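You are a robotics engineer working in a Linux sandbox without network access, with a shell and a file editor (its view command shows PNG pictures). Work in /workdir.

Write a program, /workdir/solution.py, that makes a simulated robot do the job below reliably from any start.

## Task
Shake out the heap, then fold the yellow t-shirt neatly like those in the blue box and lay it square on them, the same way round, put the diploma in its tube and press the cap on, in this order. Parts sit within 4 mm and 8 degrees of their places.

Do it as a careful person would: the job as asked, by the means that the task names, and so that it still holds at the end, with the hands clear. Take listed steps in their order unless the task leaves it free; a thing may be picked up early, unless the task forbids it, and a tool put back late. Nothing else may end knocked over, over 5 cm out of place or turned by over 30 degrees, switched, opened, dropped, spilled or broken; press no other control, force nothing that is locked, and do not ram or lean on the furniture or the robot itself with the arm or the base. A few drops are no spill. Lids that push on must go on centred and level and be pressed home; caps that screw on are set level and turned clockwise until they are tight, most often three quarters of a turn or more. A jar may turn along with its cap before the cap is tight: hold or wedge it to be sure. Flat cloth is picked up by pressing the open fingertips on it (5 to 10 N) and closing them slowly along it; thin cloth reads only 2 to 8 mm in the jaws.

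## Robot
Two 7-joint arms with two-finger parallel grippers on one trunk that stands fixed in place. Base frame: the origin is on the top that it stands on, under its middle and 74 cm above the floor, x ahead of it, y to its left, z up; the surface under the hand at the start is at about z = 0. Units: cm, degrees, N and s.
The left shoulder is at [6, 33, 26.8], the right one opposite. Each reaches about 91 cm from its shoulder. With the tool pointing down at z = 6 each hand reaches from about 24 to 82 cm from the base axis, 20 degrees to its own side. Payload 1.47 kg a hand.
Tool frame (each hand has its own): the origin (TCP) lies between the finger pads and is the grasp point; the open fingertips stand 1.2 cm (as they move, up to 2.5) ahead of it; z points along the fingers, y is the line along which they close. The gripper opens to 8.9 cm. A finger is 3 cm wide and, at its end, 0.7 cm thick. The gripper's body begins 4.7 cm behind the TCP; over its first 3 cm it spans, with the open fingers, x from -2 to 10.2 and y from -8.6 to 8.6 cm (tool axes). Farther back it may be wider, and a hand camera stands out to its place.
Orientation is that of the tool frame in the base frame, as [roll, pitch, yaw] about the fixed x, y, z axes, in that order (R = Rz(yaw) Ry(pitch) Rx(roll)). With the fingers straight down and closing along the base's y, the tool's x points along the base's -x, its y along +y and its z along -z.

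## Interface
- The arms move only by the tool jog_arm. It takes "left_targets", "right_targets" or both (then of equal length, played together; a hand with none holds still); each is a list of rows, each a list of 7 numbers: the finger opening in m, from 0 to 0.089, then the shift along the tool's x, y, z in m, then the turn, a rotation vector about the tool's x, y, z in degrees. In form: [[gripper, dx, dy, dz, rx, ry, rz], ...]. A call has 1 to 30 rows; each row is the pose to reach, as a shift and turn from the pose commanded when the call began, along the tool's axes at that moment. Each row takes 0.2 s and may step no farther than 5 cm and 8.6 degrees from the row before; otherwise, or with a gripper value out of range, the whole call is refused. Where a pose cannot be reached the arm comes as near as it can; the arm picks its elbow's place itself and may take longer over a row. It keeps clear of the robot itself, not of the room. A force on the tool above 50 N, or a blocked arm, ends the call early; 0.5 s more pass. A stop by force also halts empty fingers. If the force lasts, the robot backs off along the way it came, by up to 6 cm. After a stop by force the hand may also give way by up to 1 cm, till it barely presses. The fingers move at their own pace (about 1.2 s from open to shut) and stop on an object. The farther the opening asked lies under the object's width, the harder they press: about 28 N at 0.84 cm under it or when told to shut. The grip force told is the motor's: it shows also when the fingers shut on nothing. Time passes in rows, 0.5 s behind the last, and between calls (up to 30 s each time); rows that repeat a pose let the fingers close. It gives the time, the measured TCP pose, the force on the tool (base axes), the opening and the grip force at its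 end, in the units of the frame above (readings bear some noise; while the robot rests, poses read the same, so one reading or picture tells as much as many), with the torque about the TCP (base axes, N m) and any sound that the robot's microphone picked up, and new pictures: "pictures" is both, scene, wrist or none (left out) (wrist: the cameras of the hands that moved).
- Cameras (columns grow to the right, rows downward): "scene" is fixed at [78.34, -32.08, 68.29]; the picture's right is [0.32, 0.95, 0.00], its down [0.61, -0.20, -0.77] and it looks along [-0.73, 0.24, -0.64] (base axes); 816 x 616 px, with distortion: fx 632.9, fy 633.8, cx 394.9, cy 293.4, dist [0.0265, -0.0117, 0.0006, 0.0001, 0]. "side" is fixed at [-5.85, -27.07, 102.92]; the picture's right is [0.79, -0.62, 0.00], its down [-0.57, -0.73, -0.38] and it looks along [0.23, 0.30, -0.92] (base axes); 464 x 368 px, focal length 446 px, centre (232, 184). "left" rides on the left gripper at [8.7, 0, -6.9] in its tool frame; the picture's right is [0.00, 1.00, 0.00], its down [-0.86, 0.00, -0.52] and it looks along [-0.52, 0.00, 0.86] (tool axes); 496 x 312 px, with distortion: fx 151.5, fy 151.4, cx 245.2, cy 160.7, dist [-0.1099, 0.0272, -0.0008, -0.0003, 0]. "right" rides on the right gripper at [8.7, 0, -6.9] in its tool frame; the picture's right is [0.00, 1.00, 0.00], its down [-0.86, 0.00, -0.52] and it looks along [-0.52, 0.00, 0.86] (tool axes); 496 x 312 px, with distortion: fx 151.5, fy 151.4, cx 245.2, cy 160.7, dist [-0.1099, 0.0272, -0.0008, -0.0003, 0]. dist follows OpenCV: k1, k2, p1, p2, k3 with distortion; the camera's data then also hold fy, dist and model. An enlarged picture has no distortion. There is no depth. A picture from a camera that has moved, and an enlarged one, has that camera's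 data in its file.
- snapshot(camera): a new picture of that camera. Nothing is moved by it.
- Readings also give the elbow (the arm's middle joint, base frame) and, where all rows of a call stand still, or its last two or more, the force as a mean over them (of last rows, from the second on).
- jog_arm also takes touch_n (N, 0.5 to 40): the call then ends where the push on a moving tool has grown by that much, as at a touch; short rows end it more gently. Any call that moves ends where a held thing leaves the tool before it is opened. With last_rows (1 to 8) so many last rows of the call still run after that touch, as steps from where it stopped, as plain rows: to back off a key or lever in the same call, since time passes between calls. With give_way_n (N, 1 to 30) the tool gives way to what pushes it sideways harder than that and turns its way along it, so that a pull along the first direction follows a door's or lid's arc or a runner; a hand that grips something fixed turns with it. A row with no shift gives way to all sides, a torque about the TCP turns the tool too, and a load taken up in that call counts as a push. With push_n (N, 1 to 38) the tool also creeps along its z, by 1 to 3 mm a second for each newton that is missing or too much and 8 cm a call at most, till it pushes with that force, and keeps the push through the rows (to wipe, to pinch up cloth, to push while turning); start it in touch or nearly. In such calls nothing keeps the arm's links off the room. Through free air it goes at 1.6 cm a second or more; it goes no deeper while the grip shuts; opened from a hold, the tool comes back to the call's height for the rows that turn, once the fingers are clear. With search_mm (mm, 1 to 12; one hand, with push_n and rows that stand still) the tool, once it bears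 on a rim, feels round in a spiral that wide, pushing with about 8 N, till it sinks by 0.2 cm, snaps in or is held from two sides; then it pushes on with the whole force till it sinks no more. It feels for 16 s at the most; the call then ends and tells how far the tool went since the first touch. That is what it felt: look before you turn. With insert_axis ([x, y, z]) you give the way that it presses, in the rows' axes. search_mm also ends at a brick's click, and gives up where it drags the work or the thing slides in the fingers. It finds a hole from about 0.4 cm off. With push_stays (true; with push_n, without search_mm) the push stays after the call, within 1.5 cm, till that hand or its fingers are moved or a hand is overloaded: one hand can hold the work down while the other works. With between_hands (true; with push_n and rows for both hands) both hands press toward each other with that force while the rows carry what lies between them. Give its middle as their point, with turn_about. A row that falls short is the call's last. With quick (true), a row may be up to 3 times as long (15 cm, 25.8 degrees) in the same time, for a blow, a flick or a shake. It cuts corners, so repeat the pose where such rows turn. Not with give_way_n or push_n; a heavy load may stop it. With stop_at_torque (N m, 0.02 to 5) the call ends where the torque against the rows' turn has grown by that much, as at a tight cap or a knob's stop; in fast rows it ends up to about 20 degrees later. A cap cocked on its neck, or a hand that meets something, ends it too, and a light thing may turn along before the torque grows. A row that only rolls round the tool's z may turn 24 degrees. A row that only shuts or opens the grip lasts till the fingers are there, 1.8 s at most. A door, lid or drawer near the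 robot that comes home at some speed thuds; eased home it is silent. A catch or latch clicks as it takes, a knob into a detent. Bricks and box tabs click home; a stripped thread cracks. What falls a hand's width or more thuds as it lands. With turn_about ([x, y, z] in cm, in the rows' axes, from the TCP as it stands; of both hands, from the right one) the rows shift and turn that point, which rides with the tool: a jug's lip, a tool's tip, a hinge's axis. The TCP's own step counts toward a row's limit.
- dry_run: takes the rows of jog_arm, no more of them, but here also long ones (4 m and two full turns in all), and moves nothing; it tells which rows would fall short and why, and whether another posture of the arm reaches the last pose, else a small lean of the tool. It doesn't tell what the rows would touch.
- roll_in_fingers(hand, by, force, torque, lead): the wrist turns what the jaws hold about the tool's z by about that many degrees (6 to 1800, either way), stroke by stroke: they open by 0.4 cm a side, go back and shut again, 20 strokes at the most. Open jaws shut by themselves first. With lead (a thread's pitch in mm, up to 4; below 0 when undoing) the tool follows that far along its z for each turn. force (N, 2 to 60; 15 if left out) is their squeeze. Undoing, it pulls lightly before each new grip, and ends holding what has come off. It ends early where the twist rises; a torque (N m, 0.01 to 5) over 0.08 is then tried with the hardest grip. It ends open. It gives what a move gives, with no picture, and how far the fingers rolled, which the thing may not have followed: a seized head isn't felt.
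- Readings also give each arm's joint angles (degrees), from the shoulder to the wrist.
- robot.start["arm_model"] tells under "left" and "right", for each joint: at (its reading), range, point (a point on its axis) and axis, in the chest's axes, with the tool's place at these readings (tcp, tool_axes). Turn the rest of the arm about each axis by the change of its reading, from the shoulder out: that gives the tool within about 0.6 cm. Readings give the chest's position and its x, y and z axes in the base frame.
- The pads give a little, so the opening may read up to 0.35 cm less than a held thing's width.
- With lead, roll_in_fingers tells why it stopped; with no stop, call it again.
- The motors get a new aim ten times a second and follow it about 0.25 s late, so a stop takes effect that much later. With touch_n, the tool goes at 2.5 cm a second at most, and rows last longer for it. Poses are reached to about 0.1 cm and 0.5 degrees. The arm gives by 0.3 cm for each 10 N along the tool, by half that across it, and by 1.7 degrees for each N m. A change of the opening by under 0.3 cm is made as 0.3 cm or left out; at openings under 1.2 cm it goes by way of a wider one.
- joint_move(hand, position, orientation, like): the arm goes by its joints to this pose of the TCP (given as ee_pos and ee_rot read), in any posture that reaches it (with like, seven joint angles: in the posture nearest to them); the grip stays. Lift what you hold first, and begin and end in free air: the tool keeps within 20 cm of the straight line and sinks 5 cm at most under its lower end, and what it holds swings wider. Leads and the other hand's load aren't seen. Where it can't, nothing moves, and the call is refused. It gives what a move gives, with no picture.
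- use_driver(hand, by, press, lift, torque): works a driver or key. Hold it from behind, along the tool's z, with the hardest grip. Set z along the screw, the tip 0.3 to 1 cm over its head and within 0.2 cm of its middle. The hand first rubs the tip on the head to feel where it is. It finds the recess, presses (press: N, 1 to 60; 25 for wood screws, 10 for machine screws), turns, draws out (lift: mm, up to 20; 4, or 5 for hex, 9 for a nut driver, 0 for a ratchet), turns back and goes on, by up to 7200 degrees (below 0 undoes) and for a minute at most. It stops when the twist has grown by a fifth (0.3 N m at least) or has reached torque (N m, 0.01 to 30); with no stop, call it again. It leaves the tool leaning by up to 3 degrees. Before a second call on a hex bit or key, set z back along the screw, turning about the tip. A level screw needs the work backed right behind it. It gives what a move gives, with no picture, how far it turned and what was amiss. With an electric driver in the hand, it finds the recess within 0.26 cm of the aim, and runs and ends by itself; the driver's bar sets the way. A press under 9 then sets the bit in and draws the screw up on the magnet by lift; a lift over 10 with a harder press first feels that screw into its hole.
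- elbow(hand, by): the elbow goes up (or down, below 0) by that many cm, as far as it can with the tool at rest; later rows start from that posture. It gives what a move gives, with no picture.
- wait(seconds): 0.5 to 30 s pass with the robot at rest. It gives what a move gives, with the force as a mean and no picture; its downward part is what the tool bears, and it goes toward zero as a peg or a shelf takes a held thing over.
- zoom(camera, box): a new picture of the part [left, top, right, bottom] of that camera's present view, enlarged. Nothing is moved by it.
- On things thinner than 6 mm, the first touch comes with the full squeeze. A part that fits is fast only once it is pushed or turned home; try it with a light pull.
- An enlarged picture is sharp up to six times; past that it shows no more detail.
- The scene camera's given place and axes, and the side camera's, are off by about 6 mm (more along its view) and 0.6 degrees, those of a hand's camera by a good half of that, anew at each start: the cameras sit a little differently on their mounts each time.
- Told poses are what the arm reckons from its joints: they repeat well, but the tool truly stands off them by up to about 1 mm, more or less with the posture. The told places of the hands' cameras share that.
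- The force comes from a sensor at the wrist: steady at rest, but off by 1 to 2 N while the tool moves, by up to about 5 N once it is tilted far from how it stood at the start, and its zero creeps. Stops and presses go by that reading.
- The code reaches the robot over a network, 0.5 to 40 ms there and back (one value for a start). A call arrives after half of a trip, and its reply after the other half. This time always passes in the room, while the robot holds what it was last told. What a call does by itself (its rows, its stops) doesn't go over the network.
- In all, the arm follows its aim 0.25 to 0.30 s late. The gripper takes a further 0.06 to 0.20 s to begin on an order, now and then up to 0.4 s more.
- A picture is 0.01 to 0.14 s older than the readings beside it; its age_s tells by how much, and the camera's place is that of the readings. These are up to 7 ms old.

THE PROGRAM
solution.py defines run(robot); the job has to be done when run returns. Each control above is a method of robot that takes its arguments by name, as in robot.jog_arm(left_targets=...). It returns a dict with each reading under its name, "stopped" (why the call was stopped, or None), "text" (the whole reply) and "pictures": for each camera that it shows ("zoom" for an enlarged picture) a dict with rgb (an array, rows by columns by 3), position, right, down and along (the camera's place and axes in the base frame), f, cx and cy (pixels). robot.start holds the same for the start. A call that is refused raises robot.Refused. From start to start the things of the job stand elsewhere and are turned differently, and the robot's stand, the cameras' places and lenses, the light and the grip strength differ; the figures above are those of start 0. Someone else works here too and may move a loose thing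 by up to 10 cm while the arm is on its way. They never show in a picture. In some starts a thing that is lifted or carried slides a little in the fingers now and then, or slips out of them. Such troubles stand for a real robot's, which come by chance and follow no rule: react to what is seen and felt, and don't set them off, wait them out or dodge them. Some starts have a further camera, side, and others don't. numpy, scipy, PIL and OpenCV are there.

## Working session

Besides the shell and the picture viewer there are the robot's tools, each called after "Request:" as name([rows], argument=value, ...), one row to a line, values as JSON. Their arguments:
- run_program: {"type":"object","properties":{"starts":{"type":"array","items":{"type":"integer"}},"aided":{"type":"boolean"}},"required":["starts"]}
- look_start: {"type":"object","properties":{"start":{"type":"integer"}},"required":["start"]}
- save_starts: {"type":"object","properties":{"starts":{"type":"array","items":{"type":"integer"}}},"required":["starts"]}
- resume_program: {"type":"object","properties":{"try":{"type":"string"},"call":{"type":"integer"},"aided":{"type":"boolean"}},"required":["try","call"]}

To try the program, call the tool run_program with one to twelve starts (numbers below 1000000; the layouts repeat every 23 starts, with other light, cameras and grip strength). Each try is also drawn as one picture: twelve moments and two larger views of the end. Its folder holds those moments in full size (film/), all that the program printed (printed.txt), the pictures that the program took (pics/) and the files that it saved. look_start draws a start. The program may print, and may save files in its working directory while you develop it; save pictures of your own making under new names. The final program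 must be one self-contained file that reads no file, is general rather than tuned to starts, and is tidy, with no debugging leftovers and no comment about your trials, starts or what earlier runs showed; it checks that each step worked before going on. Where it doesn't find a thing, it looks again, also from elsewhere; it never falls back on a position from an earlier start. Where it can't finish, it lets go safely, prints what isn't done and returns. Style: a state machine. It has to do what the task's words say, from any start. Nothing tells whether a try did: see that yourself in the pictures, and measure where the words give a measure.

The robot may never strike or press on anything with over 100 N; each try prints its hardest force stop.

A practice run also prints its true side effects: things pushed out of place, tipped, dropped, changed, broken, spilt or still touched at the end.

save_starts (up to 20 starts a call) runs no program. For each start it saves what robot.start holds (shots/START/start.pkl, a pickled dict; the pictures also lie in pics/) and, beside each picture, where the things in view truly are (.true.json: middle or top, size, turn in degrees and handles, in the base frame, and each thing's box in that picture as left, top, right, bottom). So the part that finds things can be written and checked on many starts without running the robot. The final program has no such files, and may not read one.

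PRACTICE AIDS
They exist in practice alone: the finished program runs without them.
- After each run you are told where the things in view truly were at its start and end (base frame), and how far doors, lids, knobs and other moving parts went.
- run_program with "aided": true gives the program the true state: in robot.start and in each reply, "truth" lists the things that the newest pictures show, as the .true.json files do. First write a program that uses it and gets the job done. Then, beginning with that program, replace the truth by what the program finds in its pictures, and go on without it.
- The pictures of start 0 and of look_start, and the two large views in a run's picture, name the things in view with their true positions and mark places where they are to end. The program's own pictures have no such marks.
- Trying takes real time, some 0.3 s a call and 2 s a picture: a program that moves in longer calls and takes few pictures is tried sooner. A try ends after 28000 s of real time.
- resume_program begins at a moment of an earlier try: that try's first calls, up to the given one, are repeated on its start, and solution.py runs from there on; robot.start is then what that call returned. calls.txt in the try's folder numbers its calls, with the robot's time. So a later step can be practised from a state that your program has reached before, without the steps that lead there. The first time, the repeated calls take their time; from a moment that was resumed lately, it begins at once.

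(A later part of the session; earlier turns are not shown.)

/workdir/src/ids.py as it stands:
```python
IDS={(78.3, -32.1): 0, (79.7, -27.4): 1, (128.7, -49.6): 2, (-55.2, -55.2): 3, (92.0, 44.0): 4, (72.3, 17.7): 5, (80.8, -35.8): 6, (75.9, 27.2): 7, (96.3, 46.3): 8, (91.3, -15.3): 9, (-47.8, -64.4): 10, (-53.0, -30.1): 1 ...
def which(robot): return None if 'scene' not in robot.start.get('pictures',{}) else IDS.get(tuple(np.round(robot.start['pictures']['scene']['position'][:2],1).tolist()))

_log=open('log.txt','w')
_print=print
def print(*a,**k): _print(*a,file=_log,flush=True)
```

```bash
                                  for rise in (0, 8) for side in sides
                                  for route in self.hands.routes_to({"right": Goal(above + rise * UP, OPEN, (side,), give=0)}, 2))
            tops = []
            for legs in (way[:-1], way[-1:]):
                self.hands.move(*legs)
                chart = Chart(self.enlarge(self.found[thing], 4.5), self.white, self.found[thing], 5, 24)
                tops.append(find_round(chart, thing))
            print("   located", thing.name, *[t if t is None else np.round(t, 2).tolist() for t in tops])  # DEV
            if all(top is not None for top in tops) and norm(tops[0] - tops[1]) < 2:
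                self.found[thing] = np.mean(tops, axis=0)
                return self.found[thing]
            self.find_round_things(self.found[thing], [thing])
        raise Trouble(f"the {thing.name} cannot be made out")

    def mind_things(self, *ignored):
        """Tells the planner what stands on the table."""
        balls = [(*top[:2], z, thing.width / 2 + (0.9 if z < 4 else 0.4))
                 for thing, top in self.found.items() if thing not in ignored for z in np.arange(top[2] - 1.3, 0, -2.5)]
        if self.pile:
            balls += [(*self.pile(across, up, -1), 4.0) for across in (-9, 0, 9) for up in (-11, -4, 4, 11)]
        self.hands.things = np.r_[self.clutter, np.reshape(balls, (-1, 4))]

    def choose_site(self, low_things):
        """Where the shirt can lie flat, collar to the left, with room for the hands' cameras beside its waist."""
        tall = [(*p, r) for p, r in FEET] + [(*top[:2], thing.width / 2 + 1.2) for thing, top in self.found.items()]
        spots = np.array(tall + [(*p[:2], r) for p, r in low_things])
        middles = np.array([(x, y, 0.0) for x in np.arange(16, 34, 0.7) for y in range(-10, 11)])
        sites = []
        for angle in (90, 93, 96):
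            across, up = Frame(np.zeros(3), angle).local(spots * [1, 1, 0] - middles[:, None])
            across = np.abs(across)
            body = np.maximum(across - HALF_WIDTH + 0.6, np.maximum(-up, up + 0.4 + 0.2 * across) - LENGTH / 2 + 1.2)
            sleeves = np.hypot(across - 16.5, up - 10) - 4
            cameras = np.hypot(across - 16, up + 3) - 3.5 + 99 * (np.arange(len(spots)) >= len(tall))
            crowd = np.exp((spots[:, 2] - np.min([body, sleeves, cameras], axis=0)) / 0.8).sum(1)
            sites.append((crowd.min(), Frame(middles[crowd.argmin()], angle)))
        return min(sites, key=lambda site: site[0])[1]

    def hanging(self):
        """The fixed camera's chart of the shirt held up, its cloth, and the side (1: away from the robot) shown."""
        chart, cloth = hanging_chart(self.snapshot("scene"), *map(self.hands.tip, HANDS))
        return chart, cloth, 1 if chart.camera[2] > 0 else -1

    # ------------------------------------------------------------ handling cloth

    def on_board(self, point):
        return cv2.pointPolygonTest(self.board, point[:2].tolist(), False) >= 0

    def off_board(self, grip):
        """A grip's spot, drawn inward until the fingers clear the board."""
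        corners = np.array([(a, b * (grip.opening / 2 + 1)) for a in (-1.8, 0, 1.8) for b in (-1, 1)])
        for depth in np.arange(0, 4, 0.25):
            spot = grip.spot - depth * self.site.across
            if not any(map(self.on_board, Frame(spot, grip.outward + grip.askew)(*corners.T))):
                return spot
        return grip.spot

    def check_hold(self):
        if min(map(self.hands.width, HANDS)) < 0.1:
            raise Trouble("the cloth is not in the fingers")

    def pinch(self, choices, legs_after):
        """Pinches the cloth at the first choice ({hand: Grip}) that the arms can go on from; gives that way on."""
        def routes(grips):
            above, down = {}, {}
            for hand, grip in grips.items():
                spot, closing = self.off_board(grip), grip.outward + grip.askew
                above[hand] = Goal(spot + 10 * UP, grip.opening, (closing + 90, closing - 90), play=grip.play, tilt=grip.tilt)
                down[hand] = Goal(spot + 0.6 * UP, play=grip.play, tilt=grip.tilt, level=1.5)
            shut = {hand: replace(goal, opening=0, steady=True) for hand, goal in down.items()}
            return ([*route, down, shut, *legs_after(grips)] for route in self.hands.routes_to(above, 4))

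        way = self.hands.plan(route for grips in choices for route in routes(grips))
        count = len(way) - len(legs_after(choices[0]))
        self.hands.move(*way[:count - 1])
        self.hands.play({h: [self.hands.pose(h) * np.r_[[1] * 6, share] for share in (1, 1, 1, 1, 0.8, 0.6, 0.4, 0, 0, 0)]
                         for h in choices[0]}, push_n=7)
        self.hands.trail.clear()
        self.check_hold()
        return way[count:]

    def hold_up(self, pairs, height, longest, later=()):
        """Lifts the shirt by one of some pairs of grips and draws it taut; gives half the span."""
        site = self.site

        def lift(grips):
            left, right = (grips[h].spot for h in HANDS)
            middle, spin = (left + right) / 2, wrap(site.angle - azimuth(left - right))
            half = np.clip(norm(left - right) / 2 - 1, 10, 15)
            return [{h: Goal(at(grip.spot + 0.25 * (site(6, -2) - middle), 16), 0, play=40) for h, grip in grips.items()},
                    pair(0.3 * middle + 0.7 * site(6, -3, height), site.angle - spin / 2, half, spin=spin / 2, play=40),
                    pair(site(6, -3, height), site.angle, half, spin=spin / 2, play=40), *later]

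        choices = [{h: replace(grip, askew=off) for h, grip in zip(HANDS, grips)} for grips in pairs for off in (0, 90)]
        self.hands.move(*self.pinch(choices, lift)[:3])
        self.hands.go({h: Goal(site(6, s * longest / 2 - 3, height), play=20, tilt=self.hands.pose(h)[4:6], give=12)
                       for h, s in zip(HANDS, (1, -1))}, pace=1, touch_n=2.0)
        self.check_hold()
        return norm(self.hands.tip("left") - self.hands.tip("right")) / 2

    def shake(self, strokes):
        slack = {h: self.hands.pose(h) - np.r_[s * self.site.up, 0, 0, 0, 0] for h, s in zip(HANDS, (1, -1))}
        self.hands.play({h: [pose + np.r_[lift * UP, 0, 0, 0, 0] for lift in (7, 7, 0, 0) * strokes]
                         for h, pose in slack.items()}, quick=True)

    @staticmethod
    def slide_off(leg, outward, stroke, opening=2.5):
        """The legs that wipe the opened fingers off the cloth's edges after a last leg."""
        return [{h: replace(goal, tip=goal.tip + far * heading(outward[h]) + rise * UP, opening=opening, spin=0, drift=1)
                 for h, goal in leg.items()} for far, rise in ((stroke, 0.3), (stroke + 0.5, 4))]

    def lay(self, way, pace):
        """Follows a way that ends with the two legs of slide_off."""
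        self.hands.move(*way[:-2], pace=pace)
        self.spy()  # DEV
        self.hands.grip(HANDS, way[-1]["right"].pose[6])
        self.hands.move(*way[-2:], pace=1.5)

    # ------------------------------------------------------------ handling the round things

    def hover(self, *places, **options):
        """Takes the right hand's fingertips through places without turning them; tells whether a touch ended it."""
        return self.hands.move(*({"right": Waypoint(np.r_[place, self.hands.pose("right")[3:]], 0)} for place in places), **options)

    def check_grip(self, thing):
        if abs(self.hands.width("right") - thing.width + 0.1) > 0.45:
            raise Trouble(f"the {thing.name} is not in the fingers")

    def take(self, thing, spot, carried_to):
        """Grips a thing with the fingertips at a spot, lifts it straight up and carries it level to a place."""
        self.mind_things(thing)
        above = {"right": Goal(spot + 4 * UP, thing.width + 1.8, play=90, give=0)}
        legs = [{"right": Goal(place, opening, steady=True)} for place, opening in
                [(spot, None), (at(spot, carried_to[2]), thing.width - thing.squeeze), (carried_to, None)]]
        way = self.hands.plan([*route, *legs] for route in self.hands.routes_to(above, 4))
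        self.hands.move(*way[:-3])
        if self.hands.move(way[-3], touch_n=4) and self.hands.tip("right")[2] > spot[2] + 0.5:
            raise Trouble(f"the fingers met something above the {thing.name}")
        self.hands.grip(["right"], thing.width - thing.squeeze, after=2)
        self.hands.trail.clear()
        self.check_grip(thing)
        self.hands.move(*way[-2:], pace=2.5)
        self.check_grip(thing)

    def press(self, force, **options):
        """Pushes the right hand along its fingers; tells whether a snap was heard."""
        self.hands.play({"right": [self.hands.pose("right")] * 10}, push_n=force, **options)
        return "snap" in str(self.hands.last.get("heard"))

    # ------------------------------------------------------------ states

    def survey(self):
        """Finds what stands on the table and chooses where to fold."""
        self.hands.limber_up(REST)
        picture = self.look(LOOKOUT + (self.visits["survey"] - 1) * np.array([3, -4, 0]), 32, (90,), 15)
        self.white = table_colour(picture)
        chart = Chart(picture, self.white, at(LOOKOUT, BOARD_TOP), 42, 4)
        boards = chart.blobs(chart.morph(chart.brown & chart.near(LOOKOUT, 33), cv2.MORPH_OPEN, 1.6), 40)
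        if not boards:
            raise Trouble("the board is not in sight")
        rim = chart.outline(boards[0])
        self.board = cv2.convexHull(rim[:, :2].astype(np.float32))
        towel = chart.morph(chart.morph(chart.green, cv2.MORPH_OPEN, 0.8), cv2.MORPH_CLOSE, 12)
        towel = chart.grid[::6, ::6][towel[::6, ::6]]
        self.clutter = np.array([(*p[:2], -1, 4.0) for p in towel[::4]]).reshape(-1, 4)
        self.find_round_things(chart.grid[boards[0]].mean(0), [TUBE, DIPLOMA, CAP])
        self.site = self.choose_site([(p, 0.5) for p in towel] + [(p, -4) for p in rim[::8]])
        print("   site", *np.round([*self.site.origin[:2], self.site.angle], 1))  # DEV
        return self.assess

    def assess(self):
        """Looks at the shirt and picks the step that it is ready for."""
        shirt = self.shirt = self.see_shirt()
        self.spine, length = shirt.spine(self.site.angle)
        self.show()  # DEV
        if self.spine and not self.turned_over:
            sides = np.array([shirt.sides(self.spine, -drop) for drop in (7, 14, 21, 28, length - 5)])
            flat, folded = (sides[2:] > HALF_WIDTH - 2.5).all(0), (np.abs(sides - SIDE_FOLD - 0.6) < 2.6).all(0)
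            if folded.all():
                return self.measure_pile
            if flat[1] and (flat[0] or folded[0]):
                return self.fold_far_side if flat[0] else self.fold_near_side
        directions = range(0, 360, 15) if self.hem_toward is None else [self.hem_toward]
        hem, _, misfit = min(map(shirt.end, directions), key=lambda end: end[2])
        print("   hem", round(hem.angle), round(misfit, 2))  # DEV
        self.hem_toward = hem.angle
        return self.spread if misfit < 1.5 and self.visits["shake_out"] else self.shake_out

    def shake_out(self):
        """Lifts the shirt by two far ends, shakes it and lays it down so that its lower half trails print up."""
        site = self.site
        pairs = [sorted(grips, key=lambda grip: -grip.spot @ site.up) for grips in self.shirt.far_grips()[:4]]
        half = self.hold_up(pairs, 38, 48)
        chart, cloth, shown = self.hanging()
        front = -shown if lettering_width(chart, cloth) > 10.4 else shown
        print("   front", front, shown, lettering_width(chart, cloth))  # DEV
        way = self.hands.plan([[pair(site(0.5 + front * across, -2, z), site.angle, half - slack, play=40) for across, z, slack in
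                                [(5.5, 38, 0.3), (6.5, 29, 1), (5.5, 24, 1), (-0.5, 20, 1.5), (-8.5, 9, 4)]]])
        self.hands.move(way[0], pace=2.5)
        self.shake(2)
        self.hands.move(*way[1:], pace=3)
        self.hands.grip(HANDS, 4.0)
        self.hem_toward = site.angle - 90 * front
        return self.assess

    def spread(self):
        """Lifts the shirt by the corners of its hem and lays it flat, print up."""
        site = self.site

        def legs(half, spin):
            path = [(0, 43, 0), (8, 43, 0), (20, 41, 10), (19, 36, 15), (13, 33, 20), (-1, 20.5, 15), (-14, 5, 0), (-18, 1, 0)]
            lay = [pair(site(0, up, z), site.angle + spin * min(i + 1, 3) / 3, half, spin=spin / 3 * (i < 3),
                        play=40, tilt=-tilt * site.up, drift=3 if i < 2 else 1) for i, (up, z, tilt) in enumerate(path)]
            return lay + self.slide_off(lay[-1], dict.fromkeys(HANDS, site.angle + 180), 1.5)

        grips = sorted(self.shirt.end_grips(self.hem_toward), key=lambda grip: -grip.spot @ heading(site.angle - 30))
        upper = -1 if heading(azimuth(grips[0].spot - grips[1].spot) - 90) @ heading(self.hem_toward) > 0 else 1
        half = self.hold_up([grips], 43, 36, legs(13.5, 90 * upper))
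        self.shake(1)
        chart, cloth, shown = self.hanging()
        chest = chart.near(np.array([0, STAR_DROP - LENGTH]), 8)
        if chart.area(chart.red & chest & cloth) > 3:
            front = shown
        else:
            front = -shown if chart.yellow[chest].mean() > 0.97 else upper
        print("   spin", 90 * front, upper, shown, round(chart.yellow[chest].mean(), 2))  # DEV
        self.lay(self.hands.plan(legs(half - slack, 90 * front) for slack in (0.4, 1.0)), 2.8)
        self.hem_toward, self.turned_over = site.angle + 180, front != upper
        return self.assess

    def fold_far_side(self):
        return self.fold_side(1, 1.3)

    def fold_near_side(self):
        return self.fold_side(-1, 0.8)

    def fold_side(self, side, drag):
        """Lifts the shirt along a fold line until that side hangs, and lays it back with the side tucked under."""
        spine, line, outward = self.spine, side * SIDE_FOLD, self.spine.angle - side * 90
        ups = dict(zip(HANDS, (-4.7, 2.5 - self.shirt.reach(spine.turned(180), -line))))
        grips = {h: Grip(spine(line, up), spine.angle - 90, play=8) for h, up in ups.items()}
        path = [(3, 7, 0), (14 + side, 14.5, 0), (14 + side, 12, 0), (8, 6.3, 10), (3, 3, 20), (-drag, 1.3, 20)]
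        legs = [{h: Goal(spine(line - side * back, up + 0.015 * (up + LENGTH / 2), z), 0, play=15, give=30,
                         tilt=tilt * heading(outward), drift=0.7) for h, up in ups.items()} for back, z, tilt in path]
        legs += self.slide_off(legs[-1], dict.fromkeys(HANDS, outward), 1.5)
        way = self.pinch([grips], lambda _: legs)
        self.hands.move(*way[:2], pace=2.2)
        self.check_hold()
        self.lay(way[2:], 1.8)
        return self.assess

    def measure_pile(self):
        """Measures the top shirt in the box; its star lies nearer its fold than its collar."""
        top = self.see_pile(at(GATE, 0) - [28, 0, 0], PILE_TOP)
        self.pile, self.pile_size = top.box(azimuth(top.cells.mean(0) - top.star))
        self.mind_things()
        print("   pile", *np.round([*self.pile.origin[:2], self.pile.angle, *self.pile_size, *self.pile.local(top.star)], 1))  # DEV
        return self.stack

    def stack(self):
        """Lifts the strip by its waist, which halves it, carries it to the box and lays it on the pile."""
        strip, (width, length) = self.shirt.box(self.spine.angle)
        pile, bite, drag = self.pile, V("bite"), V("drag")
        waist = Frame(strip(0, length / 2 - WAIST_FOLD), strip.angle)
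        half, hang, end = width / 2 - 3.2, WAIST_FOLD - bite / 2, (bite - WAIST_FOLD) / 2 - 0.6
        grips = {h: Grip(waist(s * half, 0, 0.5), waist.angle, bite, tilt=s * tilt * waist.across, play=12)
                 for h, s, tilt in zip(HANDS, (1, -1), (V("lean"), 5))}
        first, last = waist.angle - 90, pile.angle - 90
        path = [(waist(0, 1, 11), first, V("lean")), (waist(0, 2, hang + 5), first, 30),
                (GATE + [12, 4, -4], 0, 45), (GATE + [-6, -1, -4], 0, 60), (GATE + [-18, 0, -4], last / 2, 65)]
        path += [(pile(0, end + back, PILE_TOP + z), last, tilt - V("less")) for back, z, tilt in [
            (hang + drag, hang + 3, 65), (hang + drag, hang, 62), (hang / 2 + 0.7 * drag, hang / 2 + 0.8, 58), (4, 4.8, 55), (0, 1.3, 52)]]
        legs, before = [], first
        for i, (middle, direction, outward) in enumerate(path):
            leg = pair(middle, direction, half, opening=0, spin=direction - before, play=25, give=20,
                       tilt=-15 * heading(direction), drift=4 * (0 < i < 5))
            leg["left"].tilt = outward * heading(azimuth(GATE + [8, -1, 0] - leg["left"].tip) if i > 3 else direction)
            leg["left"].poise = 8 if 1 < i < 6 else 0.8
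            leg["left"].spin += V("roll") / 2 * (i > 7)
            leg["left"].tip = leg["left"].tip - 1.1 * UP * (0 < i < 8)
            legs.append(leg)
            before = direction
        for leg, tilt in zip(legs[-3:], (15, 30, 40)):
            leg["right"].tilt = leg["right"].tilt - tilt * pile.up
        legs += self.slide_off(legs[-1], {"left": pile.angle - V("off"), "right": pile.angle + 180}, 3.0, 3.0)
        self.look(LOOKOUT, 27, (90, 60), 15)
        way = self.pinch([grips], lambda _: legs)
        self.spy()  # DEV
        for part in (way[:2], way[2:6]):
            self.hands.move(*part, pace=2.5)
            self.spy()  # DEV
            self.check_hold()
        self.lay(way[6:], 1.5)
        return self.check_stack

    def check_stack(self):
        """Compares the outline of the pile, with the shirt on it, with the one from before."""
        top = self.see_pile(self.pile.origin, PILE_TOP + 1.4)
        frame, size = top.box(self.pile.angle)
        overhang = np.abs(self.pile.local(top.edge)).max(1) - self.pile_size / 2
        print("   RESULT", np.round([*self.pile.local(frame.origin), wrap(frame.angle - self.pile.angle), *size, *overhang, frame.local(top.collar(frame.angle))[0], *frame.local(top.star)], 1).tolist())  # DEV
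        self.spy()  # DEV
        if overhang.max() < 3.5 and abs(frame.angle - self.pile.angle) < 8 and frame.local(top.star)[1] < 0:
            self.undone.remove("shirt")
        return self.insert_diploma

    def insert_diploma(self):
        """Lifts the diploma by its top end and lowers it into the tube, feeling for the mouth."""
        tube, diploma = self.locate(TUBE), self.locate(DIPLOMA)
        below = DIPLOMA.top - BOARD_TOP - 2.4
        self.take(DIPLOMA, diploma - 2.4 * UP, tube + (below + 2.5) * UP)
        axes = self.hands.frame("right")[1]
        for off in [(0, 0), (0.5, 0), (-0.5, 0), (0, 0.4), (0, -0.4), (1, 0), (-1, 0), (1.5, 0), (-1.5, 0)]:
            mouth = tube + axes[:, :2] @ off
            self.hover(mouth + (below + 1.5) * UP)
            if not self.hover(mouth + (below - 2.5) * UP, pace=1, touch_n=3):
                break
            self.hover(mouth + (below + 2.5) * UP)
        else:
            raise Trouble("the diploma does not go into the tube")
        self.hover(tube + 0.4 * UP, pace=1, touch_n=8)
        self.check_grip(DIPLOMA)
        self.hands.grip(["right"], 4.5)
        self.hover(self.hands.tip("right") + 5 * UP)
        self.found[DIPLOMA] = at(diploma, SOCKET_TOP)
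        self.mind_things()
        self.undone.remove("diploma")
        return self.put_cap_on

    def put_cap_on(self):
        """Sets the cap on the tube's neck, feeling for it if it lands on the rim, and presses it home."""
        tube, cap = self.locate(TUBE), self.locate(CAP)
        self.take(CAP, at(cap, 0.4 + BOARD_TOP * self.on_board(cap)), tube + 3 * UP)
        self.hover(tube + 1.5 * UP)
        self.hover(tube - 2 * UP, pace=0.3, touch_n=3)
        on_rim = self.hands.tip("right")[2] > TUBE.top - 0.25
        snapped = self.press(26, **{"search_mm": 8} if on_rim else {})
        print("   snapped", snapped, on_rim)  # DEV
        self.hands.grip(["right"], 6.5)
        self.hover(self.hands.tip("right") + 6 * UP)
        return self.check_cap

    def check_cap(self):
        """Sees that the cap is on the tube, presses on its top and feels how high it sits."""
        tube = self.found[TUBE]
        self.mind_things()
        self.hands.go({"right": Goal(tube + 6 * UP, OPEN, give=0)})
        top = find_round(Chart(self.enlarge(tube + 0.8 * UP, 4.5), self.white, tube + 0.8 * UP, 5, 24), CAP)
        print("   cap at", top)  # DEV
        if top is None:
            return self.put_cap_on
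        self.hands.go({"right": Goal(tube + 2.5 * UP, 1.5, give=0)})
        self.hover(tube, pace=0.3, touch_n=4)
        print("   snapped", self.press(30))  # DEV
        self.hover(tube + 3 * UP)
        self.hover(tube, pace=0.3, touch_n=4)
        height = self.hands.tip("right")[2] - TUBE.top
        self.hover(tube + 12 * UP)
        if height > 1.2:
            raise Trouble("the cap is not home")
        self.undone.remove("cap")
        return None

    def let_go(self):
        """Puts back what is held, opens the fingers, lifts the hands clear and frees the arms' postures."""
        for step in (self.hands.put_back, self.hands.open_up, lambda: self.look(LOOKOUT, 27, (90, 60), 15),
                     lambda: self.hands.limber_up(REST)):
            try:
                self.hands.rest()
                self.mind_things()
                step()
            except (Trouble, self.robot.Refused) as trouble:
                print("while letting go:", trouble)


# For each state: how often it may be entered, and the states that follow a trouble and the last allowed visit.
STATES = {
    "survey": (3, "survey", None),
    "assess": (24, "assess", "insert_diploma"),
    "shake_out": (7, "assess", "insert_diploma"),
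    "spread": (7, "assess", "insert_diploma"),
    "fold_far_side": (5, "assess", "insert_diploma"),
    "fold_near_side": (5, "assess", "insert_diploma"),
    "measure_pile": (4, "assess", "insert_diploma"),
    "stack": (4, "assess", "insert_diploma"),
    "check_stack": (3, "check_stack", "insert_diploma"),
    "insert_diploma": (5, "insert_diploma", None),
    "put_cap_on": (6, "put_cap_on", None),
    "check_cap": (6, "check_cap", None),
}
UNDONE = {"shirt": "the t-shirt is not folded neatly on the pile", "diploma": "the diploma is not in its tube",
          "cap": "the cap is not pressed on"}


def run(robot):
    job = Job(robot)
    name = "survey"
    while name:
        most, after_trouble, after_last = STATES[name]
        job.visits[name] += 1
        if job.visits[name] > most:
            name = after_last
            continue
        _keep(job, name)  # DEV
        try:
            following = getattr(job, name)()
            name = following and following.__name__
        except (Trouble, robot.Refused) as trouble:
            print(f"EXC {name}: {trouble}")
            job.let_go()
            name = after_trouble
    for part in job.undone:
        print("Not done:", UNDONE[part])
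F
python - <<'F'
s=open('/workdir/src/b_hands.py').read()
s=s.replace('''        self.things = np.zeros((0, 4))
''','''        self.things = np.zeros((0, 4))
        self.trail = []
''')
s=s.replace('''    def force(self, hand):
        return np.array(self.last[hand + "_force"], float)

''','')
s=s.replace('''    dip: tuple = (0, 0)     # ... or as high as with this lean
''','').replace("R[:, :, 1] @ np.r_[np.radians(self.dip[:2]), 1]","R[:, 2, 1]")
s=s.replace('''        """Goes through planned waypoints, no faster than pace (cm a row); tells whether a touch ended it."""
''','''        """Goes through waypoints and checks that the hands arrive; tells whether a touch ended it."""
        for way, tolerance in ((legs, 1.2), (legs[-1:], 2.0)):
            if self.follow(way, pace, **options):
                return True
            if all(norm(self.tip(h) - point.pose[:3]) < tolerance for h, point in legs[-1].items()):
                return False
        raise Trouble("a hand fell short of its goal")

    def follow(self, legs, pace, **options):
        """Jogs through waypoints, no faster than pace (cm a row)."""
''')
s=s.replace('''            self.last = self.robot.jog_arm(**targets, **{"pictures": "none", **options})
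''','''            self.last = self.robot.jog_arm(**targets, pictures="none", **options)
            rows = [{h: track[i] for h, track in tracks.items()} for i in range(first, min(length, first + most))]
            behind = [sum(norm(pose[:3] - self.tip(h)) for h, pose in row.items()) for row in rows]
            self.trail += rows[:np.argmin(behind) + 1]
''')
i=s.index('    def grip(');s=s[:i]+'''    def grip(self, hands, opening, after=0):
        """Sets the fingers with the hands at rest."""
        self.play({h: [np.r_[self.pose(h)[:6], opening]] * (1 + after) for h in hands})

    def rest(self):
        self.last = self.robot.wait(seconds=0.5)

    def put_back(self):
        """Takes whatever is held back along the way that it came."""
        if self.trail and any(self.width(h) > self.opening[h] + 0.15 for h in HANDS):
            self.follow([{h: Waypoint(np.r_[pose[:6], self.opening[h]], 0) for h, pose in row.items()}
                         for row in self.trail[::2][::-1]], 3)

    def open_up(self):
        """Opens the fingers and lifts low hands straight up."""
        self.play({h: [np.r_[self.pose(h)[:6], min(OPEN, self.width(h) + 2.5)]] for h in HANDS})
        low = {h: Waypoint(self.pose(h) + np.r_[5 * UP, 0, 0, 0, 0], 0) for h in HANDS if self.tip(h)[2] < 20}
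        self.follow([low] if low else [], 2)

    def limber_up(self, left_place):
        """Takes both hands by their joints to free air in front, ending with the elbows up."""
        for hand, poses in (("left", [(*left_place, -30), (40, 14, 36, -60), (42, 24, 36, 0)]),
                            ("right", [(30, -20, 32, 30), (34, -30, 36, 90), (38, -26, 38, -60)])):
            if self.tip(hand)[2] > 20:
                any(self.repose(hand, np.r_[pose, 0, 0, OPEN]) for pose in poses)

'''+s[s.index('    def repose'):]
open('/workdir/src/b_hands.py','w').write(s)
s=open('/workdir/src/c_see.py').read()
s=s.replace('''    width: float
''','''    width: float
    squeeze: float = 0.0
''').replace('1.27, 2.7)','1.27, 2.7, 0.8)').replace('2.15, 4.4)','2.15, 4.4, 1.0)\nSOCKET_TOP = 4.6')
open('/workdir/src/c_see.py','w').write(s)
s=open('/workdir/src/a_motion.py').read()
s=s.replace('import itertools','import collections\nimport itertools').replace('from scipy.optimize import least_squares, minimize\n','').replace('CAMERA_TILT = 31.0\n','')
open('/workdir/src/a_motion.py','w').write(s)
s=open('/workdir/src/dev.py').read()
s=s.replace("'grip','repose')","'grip','repose','follow','hover','<genexpr>')")
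open('/workdir/src/dev.py','w').write(s)
import pickle,numpy as np
print(np.round([[pickle.load(open(f'/workdir/shots/{k}/start.pkl','rb'))[h+'_ee_pos'][2] for k in range(40)] for h in('left','right')]).min(1))
F
cat > src/dev2.py <<'F'
VAR={'bite':[7,7,8.5,8.5],'drag':[1,1,1,1,1,1,2.5,2.5,2.5,2.5,2.5,2.5],'lean':[8,25],'roll':[40,20,0],'less':[0,12,12,0,12],'off':[130,130,130,160,160,160]}
ORDER=[3,10,11,14,17,18,20,21,1,4,7,15]
_K=[0]
def V(n): return VAR[n][_K[0]%len(VAR[n])]
_N=[0]
def _show(s):
    g=s.shirt;c=g.chart;k=1.5;o=np.ascontiguousarray(cv2.resize(np.clip(c.rgb*170,0,255).astype(np.uint8)*c.seen[...,None],None,fx=k,fy=k))
    px=lambda P:np.round(c.index(P)[...,::-1]*k).astype(np.int32)
    f,L=g.spine(s.site.angle)
    if f:
        for a in(-SIDE_FOLD,0,SIDE_FOLD): cv2.polylines(o,[px(f(np.array([a,a]),np.array([0,-L])))],False,(0,0,255),1)
        print('   SHOW',np.round([*s.site.local(f.origin),f.angle,L,*f.local(g.star)],1).tolist(),*['%.1f/%.1f'%tuple(g.sides(f,-d)) for d in(7,14,21,28,L-5)])
    o=np.ascontiguousarray(o[::-1,::-1,::-1]);_N[0]+=1
    m=int(7*c.scale*k);cv2.imwrite(f'dbg_{_N[0]:02d}.png',o[m:-m,m:-m])
Job.show=_show
def _spy(s):
    s.robot.snapshot(camera='scene');s.robot.snapshot(camera='right')
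Job.spy=_spy
def _keep(job,name): print('STATE',name)
_run=run
def run(robot):
    k=which(robot);_K[0]=ORDER.index(k) if k in ORDER else 0
    print('VAR',k,{n:V(n) for n in VAR})
    snap=robot.snapshot
    def snapshot(camera):
        r=snap(camera=camera)
        for t in r.get('truth',[]):
            if t['name']=='yellow t-shirt' and camera=='right': print('   truth',*[str(t[n]).replace(' ','') for n in('lies_open','top_z','own_corners','neck','corners')])
        return r
    robot.snapshot=snapshot
    try: _run(robot)
    except Exception as e:
        print('EXC',repr(e),[(x.name,x.lineno) for x in traceback.extract_tb(e.__traceback__)][2:]);_print(repr(e)[:150])
F
sh mk.sh d_job dev2; cat > t8.py <<'F'
import sys,glob,re,json
A=sys.argv[1:];sys.argv=sys.argv[:1]
exec(open('fake.py').read());globals().update({k:v for k,v in G.items() if k not in('print',)})
from mont import *
for k in A[1:]:
    d=f'runs/{A[0]}_start{k}';L=open(d+'/log.txt').read()
    Z=sorted(glob.glob(d+'/pics/*_zoom.png'));white=table_colour(loadpic(Z[0]));Z=[f for f in Z if json.load(open(f[:-4]+'.json'))['position'][2]>49][1:]
    N=[np.array(eval(t.split()[3])) for t in re.findall(r'\] look .*\n   truth (.*)',L.split('STATE stack')[0])][-len(Z):];out=[]
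    for f,n in zip(Z,N):
        c=Chart(loadpic(f),white,at(LOOKOUT,.6),35);g=Garment(c,c.cloth()[0]);sp,l=g.spine(93)
        if sp: out.append(f"n{sp.local(n)[0]:.1f} L{l:.1f} *{sp.local(g.star)[0]:.1f},{sp.local(g.star)[1]:.1f} "+'%.1f/%.1f'%tuple(np.min([g.sides(sp,-x) for x in(21,28,l-5)],axis=0)))
        else:
            h,_,m=min(map(g.end,range(0,360,15)),key=lambda e:e[2]);out.append(f"hem{h.angle:.0f}:{m:.1f}")
    print(k,' | '.join(out))
F
python t8.py 015 0 2 4 5 6 7 9 12 13 15 16
```

```text
[29. 29.]
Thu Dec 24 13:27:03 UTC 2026
0 hem-125:2.5 | hem-178:0.7 | n0.6 L40.6 *-0.6,-13.7 14.9/15.9 | n0.5 L41.9 *-0.4,-13.9 8.1/15.9 | n0.6 L42.4 *-0.0,-13.9 9.0/9.4
2 hem28:2.5 | hem2:0.5 | n0.6 L41.5 *-1.2,-14.3 15.4/16.0 | n-0.1 L43.1 *-0.9,-14.3 8.5/15.9 | n-0.1 L43.1 *-0.5,-14.1 8.9/8.8
4 hem-125:2.6 | hem4:0.9 | hem-91:0.3 | hem-92:0.3 | hem-253:1.1 | hem3:1.7
5 hem-127:2.5 | hem-175:0.3 | n-0.2 L41.1 *-0.8,-14.8 15.3/16.1 | n0.7 L43.1 *-0.4,-14.2 7.6/15.9 | n-0.4 L43.2 *-0.5,-14.0 8.1/9.5
6 hem52:2.5 | hem4:0.6 | n0.5 L39.8 *-1.7,-13.0 14.7/15.8 | n0.1 L42.4 *-1.7,-14.0 7.3/15.9 | n0.1 L42.4 *-0.8,-14.2 8.8/8.9
7 hem-124:2.5 | hem7:0.9 | n-0.1 L41.8 *0.1,-11.8 15.1/15.1 | n-0.5 L42.8 *-0.4,-12.3 8.5/15.8 | n0.0 L43.1 *0.0,-12.6 9.6/9.4
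9 hem28:2.5 | hem2:0.4 | n0.1 L40.8 *-0.9,-14.5 15.3/16.2 | n0.0 L41.7 *-1.1,-14.1 7.5/15.9 | n0.1 L42.2 *-0.8,-14.3 9.8/10.3
12 hem29:2.5 | hem2:0.2 | n1.0 L40.3 *-0.8,-12.7 15.7/16.1 | n0.4 L42.9 *-1.0,-14.2 8.5/15.9 | n0.3 L43.8 *-0.6,-14.2 9.2/9.2
13 hem28:2.5 | hem6:0.6 | n0.0 L40.8 *-1.0,-14.3 15.1/15.8 | n0.7 L40.6 *-0.8,-13.8 7.8/15.8 | n-0.1 L41.6 *-0.4,-13.7 9.0/9.3
15 hem-150:2.5 | hem-3:0.6 | n1.3 L38.6 *-0.7,-12.1 15.3/13.8 | n-0.4 L39.7 *-0.7,-12.3 9.6/15.5 | n-1.0 L40.0 *-0.8,-12.8 9.8/8.6
16 hem53:2.5 | hem4:0.5 | n0.7 L39.7 *-0.1,-13.3 15.1/15.5 | n0.5 L41.4 *-0.8,-14.2 8.1/15.8 | n0.2 L42.0 *-0.7,-14.1 8.9/9.1
```

```bash
cd /workdir && ls && ls src && cat mk.sh && wc -l src/*.py && cat src/a_motion.py
```

```text
carve.py
crop.py
dv.py
fake.py
fake2.py
fr.py
ft.sh
last.py
log.txt
meas.py
mk.sh
mont.py
nk.py
nk2.py
o.py
pics
res.py
runs
shots
show.py
solution.py
src
start0
t.py
t2.py
t3.py
t4.py
t5.py
t6.py
t7.py
t8.py
tr.py
v
a_motion.py
b_hands.py
c_see.py
c_shirt.py
d_job.py
dev.py
dev2.py
e1.py
e2.py
e3.py
e4.py
e5.py
e6.py
e7.py
e8.py
ids.py
kin0.py
lib0.py
lib1.py
old_job1.py
old_job2.py
old_job3.py
old_job4.py
old_shirt.py
x2.py
x_rig.py
cat src/a_motion.py src/b_hands.py $(ls src/c_*.py 2>/dev/null) src/ids.py src/dev.py $(for f in "$@"; do echo src/$f.py; done) > solution.py; date
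   204 src/a_motion.py
   365 src/b_hands.py
   139 src/c_see.py
   145 src/c_shirt.py
   506 src/d_job.py
    30 src/dev.py
    33 src/dev2.py
    18 src/e1.py
    24 src/e2.py
    46 src/e3.py
    15 src/e4.py
    37 src/e5.py
    16 src/e6.py
    37 src/e7.py
    23 src/e8.py
     6 src/ids.py
    29 src/kin0.py
    61 src/lib0.py
    17 src/lib1.py
   317 src/old_job1.py
   369 src/old_job2.py
   397 src/old_job3.py
   408 src/old_job4.py
   118 src/old_shirt.py
    14 src/x2.py
    57 src/x_rig.py
  3431 total
import collections
import itertools
from dataclasses import dataclass, replace

import cv2
import numpy as np
from scipy import ndimage
from scipy.spatial.transform import Rotation

HANDS = ("left", "right")
OPEN = 8.9
FINGERTIP = 2.4
UP = np.array([0.0, 0.0, 1.0])
CAMERA_IN_TOOL = np.array([8.7, 0.0, -6.9])


class Trouble(Exception):
    """A step did not go as planned."""


# ---------------------------------------------------------------- geometry

def heading(degrees):
    a = np.radians(degrees)
    return np.array([np.cos(a), np.sin(a), 0.0])


def azimuth(v):
    return float(np.degrees(np.arctan2(v[1], v[0])))


def wrap(degrees):
    return (degrees + 180.0) % 360.0 - 180.0


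def at(p, z):
    return np.array([p[0], p[1], z], float)


def norm(v):
    return float(np.linalg.norm(v))


def turn(axis, degrees):
    return Rotation.from_rotvec(np.radians(degrees) * np.asarray(axis, float)).as_matrix()


def lean(toward, degrees):
    """The rotation that tips an upright hand's body toward a compass direction."""
    return turn(heading(toward + 90.0), degrees)


def upright(camera_side):
    """Fingers straight down, with the hand's camera toward a compass direction."""
    return turn(UP, camera_side) @ np.diag([1.0, -1.0, -1.0])


def frames(poses):
    """TCP places and tool axes of poses (fingertip x, y, z, camera side, lean x, lean y, opening)."""
    tilt = Rotation.from_rotvec(np.c_[-poses[:, 5], poses[:, 4], np.zeros(len(poses))], degrees=True)
    R = (tilt * Rotation.from_rotvec(np.outer(poses[:, 3], UP), degrees=True)).as_matrix() * [1, -1, -1]
    return poses[:, :3] - FINGERTIP * R[:, :, 2], R


def other(hand):
    return HANDS[hand == "left"]


# ---------------------------------------------------------------- arm model

# Balls that cover the right arm standing straight up: joint, place from the shoulder, radius.
ARM_BALLS = np.array([
    (0, 0, 0, 0, 5.5), (0, 0, 0, -8, 5), (0, 0, 0, -15, 5), (0, 0, 0, -22, 5.3),
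    (1, 0, 8, 0, 5.5), (1, 0, 8, 7, 5), (1, 0, 5, 13, 5), (1, 0, 0, 16, 5),
    (2, 0, -1, 22, 5), (2, 5.2, -7, 29.3, 5.2), (3, 5.2, 0.5, 29.3, 5.4),
    (3, 0, 0, 35, 5), (3, -2.5, 0, 41, 4.6), (3, -2.5, 0, 46, 4.6), (4, -2.5, -1, 51, 4.6),
    (4, -2.5, -6, 57, 4), (4, -2.5, -6, 63.5, 4.2), (5, -2.5, 0, 63.5, 4.2),
    (5, -10.1, 0, 63, 4.8), (5, -10.1, 0, 68, 4.2), (5, -10.1, 0, 73, 4.2)])
# Balls that cover the hand, in tool axes: place, radius, and how each follows the opening.
HAND_BALLS = np.array([
    (0, 2.3, -6.3, 3.6, 0), (0, -2.3, -6.3, 3.6, 0), (0, 1.9, -11, 4.1, 0), (0, -1.9, -11, 4.1, 0),
    (0, 0, -16.5, 5.3, 0), (9.2, 0, -7.8, 2.4, 0), (5.5, 0, -10, 1.8, 0), (-3.6, 0, -10, 2.9, 0),
    (0, 3.8, -4.7, 2.0, 0.33), (0, -3.8, -4.7, 2.0, -0.33), (0, 0.8, -1.5, 1.7, 0.5), (0, -0.8, -1.5, 1.7, -0.5)])
RADII = np.r_[ARM_BALLS[:, 4], HAND_BALLS[:, 3]]
ROOT, WRIST = slice(0, 8), slice(15, None)
# The robot's own camera post.
POST = np.array([(0, 0, 3, 4.8), (3.5, 0, 10.5, 3.2), (-2, 0, 10.5, 3.5), (-7, 0, 11, 4), (-12, 0, 78, 9)]
                + [(2.5 - 0.26 * z, 0, z, 2.6) for z in range(15, 70, 4)], float)
# The arms keep out of these boxes (low corner, high corner) beyond the table's left edge.
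KEEP_OUT = np.array([[(-99, 43, -99), (23, 99, 32)], [(-99, 45, -99), (-7.5, 99, 60)],
                     [(-99, 50, -99), (23, 99, 42)]], float)


def jacobian(tcp, points, axes):
    return np.concatenate([np.cross(axes, tcp[:, None] - points) / 30, axes], 2)


class Arm:
    """Kinematics of one arm; every method works on a batch of postures (radians)."""

    def __init__(self, start, hand):
        model = start["arm_model"][hand]
        origin, axes = np.array(start["chest position"]), np.array(start["chest axes"])
        self.limits = np.radians(model["range"])
        self.points = np.array(model["point"]) @ axes + origin
        self.axes = np.array(model["axis"]) @ axes
        self.axes /= np.linalg.norm(self.axes, axis=1, keepdims=True)
        self.tcp = np.array(model["tcp"]) @ axes + origin
        self.tool = (np.array(model["tool_axes"]) @ axes).T
        self.tcp, self.tool, self.points, self.axes = (v[0] for v in self.forward(-np.radians([model["at"]]))[:4])
        self.base = self.points[0]
        self.mirror = np.sign(self.axes[0, 2])

    def forward(self, q):
        """Tool place and axes, joint points and axes, and each link's turn and shift."""
        K = np.cross(np.eye(3), self.axes[:, None])
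        steps = np.eye(3) + np.sin(q)[..., None, None] * K + (1 - np.cos(q))[..., None, None] * (K @ K)
        R, t = np.eye(3)[None], np.zeros((len(q), 3))
        points, turns, shifts = [], [], []
        for i in range(7):
            points.append(R @ self.points[i] + t)
            R = R @ steps[:, i]
            t = points[-1] - R @ self.points[i]
            turns.append(R)
            shifts.append(t)
        turns = np.stack(turns, 1)
        axes = np.einsum("njab,jb->nja", turns, self.axes)
        return R @ self.tcp + t, R @ self.tool, np.stack(points, 1), axes, turns, np.stack(shifts, 1)

    def follow(self, q, p, R, rounds=2):
        """The postures that jogging from q to the poses ends in, and by how much they miss (cm)."""
        for i in range(rounds + 1):
            tcp, tool, points, axes = self.forward(q)[:4]
            error = np.c_[(p - tcp) / 30, Rotation.from_matrix(R @ tool.transpose(0, 2, 1)).as_rotvec()]
            if i == rounds:
                return q, 30 * np.linalg.norm(error, axis=1)
            J = jacobian(tcp, points, axes)
            dq = (J @ np.linalg.solve(J.transpose(0, 2, 1) @ J + 3e-4 * np.eye(6), error[..., None]))[..., 0]
            dq *= 0.4 / np.maximum(0.4, np.abs(dq).max(1, keepdims=True))
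            q = np.clip(q + dq, self.limits[:, 0] + 0.05, self.limits[:, 1] - 0.05)

    def plain(self, p, R):
        """Postures with the elbow up for the poses, and by how much they miss (cm)."""
        wrist = p - 25 * R[:, :, 2] - self.base
        bearing = np.arctan2(wrist[:, 1], wrist[:, 0])
        side = R[:, :, 0] + R[:, :, 2] * R[:, 2:, 0] / (1.001 - R[:, 2:, 2])
        q = np.tile(np.radians([0.0, 0, 0, 110, 0, 70, 0]), (len(p), 1))
        q[:, 0] = self.mirror * bearing
        q[:, 6] = self.mirror * np.radians(wrap(np.degrees(bearing - np.arctan2(side[:, 1], side[:, 0]))))
        return self.follow(q, p, R, rounds=9)

    def elbow_up(self, q):
        """The postures after their elbows have gone up with the tool at rest, and how far they rose."""
        p, R, before = self.forward(q)[:3]
        for _ in range(8):
            tcp, _, points, axes = self.forward(q)[:4]
            free = np.linalg.svd(jacobian(tcp, points, axes))[0][:, :, -1]
            slope = (np.cross(axes[:, :3], points[:, 3:4] - points[:, :3])[..., 2] * free[:, :3]).sum(1, keepdims=True)
            if np.abs(slope).max() < 2:
                break
            q = self.follow(q + np.sign(slope) * np.clip(0.12 * (np.abs(slope) - 1.5), 0, 0.22) * free, p, R, 1)[0]
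        return q, points[:, 3, 2] - before[:, 3, 2]

    def sweep(self, q, first, last, steps, things):
        """Jogs between poses: the end postures and, for each step, the arm's balls and its margins (cm)."""
        balls, margins = [], []
        stride = np.linalg.norm((last - first) * [4, 4, 4, 0.4, 1.7, 1.7, 0], axis=1) / steps + 3
        for share in np.arange(1, steps + 1) / steps:
            before, (q, miss) = q, self.follow(q, *frames(first + share * (last - first)))
            swing = np.degrees(np.abs(q - before)[:, :4].max(1)) / stride
            balls.append(self.balls(q, last[0, 6]).astype(np.float32))
            margins.append(np.c_[clearance(balls[-1], things), 3.3 - 3 * miss, 4.5 - 2 * swing, self.spare(q) / 6])
        return q, np.stack(balls, 1), np.stack(margins, 1)

    def spare(self, q):
        """How many degrees the postures stay from the joints' limits and from a stretched elbow."""
        margins = np.degrees(np.abs(q[..., None] - self.limits)).min(2)
        margins[:, 3] = np.minimum(np.degrees(q[:, 3]) - 35, margins[:, 3] + 7)
        return margins.min(1)

    def balls(self, q, opening):
        tcp, tool, _, _, turns, shifts = self.forward(q)
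        joint = ARM_BALLS[:, 0].astype(int)
        rest = self.base + ARM_BALLS[:, 1:4] * [1, self.mirror, 1]
        hand = HAND_BALLS[:, :3] + np.outer(HAND_BALLS[:, 4], [0, opening, 0])
        return np.concatenate([np.einsum("njab,jb->nja", turns[:, joint], rest) + shifts[:, joint],
                               np.einsum("nab,jb->nja", tool, hand) + tcp[:, None]], 1)


def gaps(a, ra, b, rb):
    """The least gap between two sets of balls, for each member of the batch."""
    square = (a * a).sum(-1)[..., None] + (b * b).sum(-1)[..., None, :] - 2 * a @ np.swapaxes(b, -1, -2)
    return (np.sqrt(np.maximum(square, 0)) - ra[:, None] - rb).min((-1, -2))


def clearance(balls, things):
    """How far an arm stays from the post, the given things, the keep-out boxes, the table and itself."""
    moving, radii = balls[..., 4:, :], RADII[4:]
    fixed = np.r_[POST, things]
    outside = np.maximum(KEEP_OUT[:, 0] - moving[..., None, :], moving[..., None, :] - KEEP_OUT[:, 1])
    return np.c_[gaps(moving, radii, fixed[:, :3], fixed[:, 3]),
                 (np.linalg.norm(np.maximum(outside, 0), axis=-1).min(-1) - radii).min(-1),
                 (moving[..., :-2, 2] - radii[:-2]).min(-1) + 1.5,
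                 gaps(balls[..., WRIST, :], RADII[WRIST], balls[..., ROOT, :], RADII[ROOT])]
```

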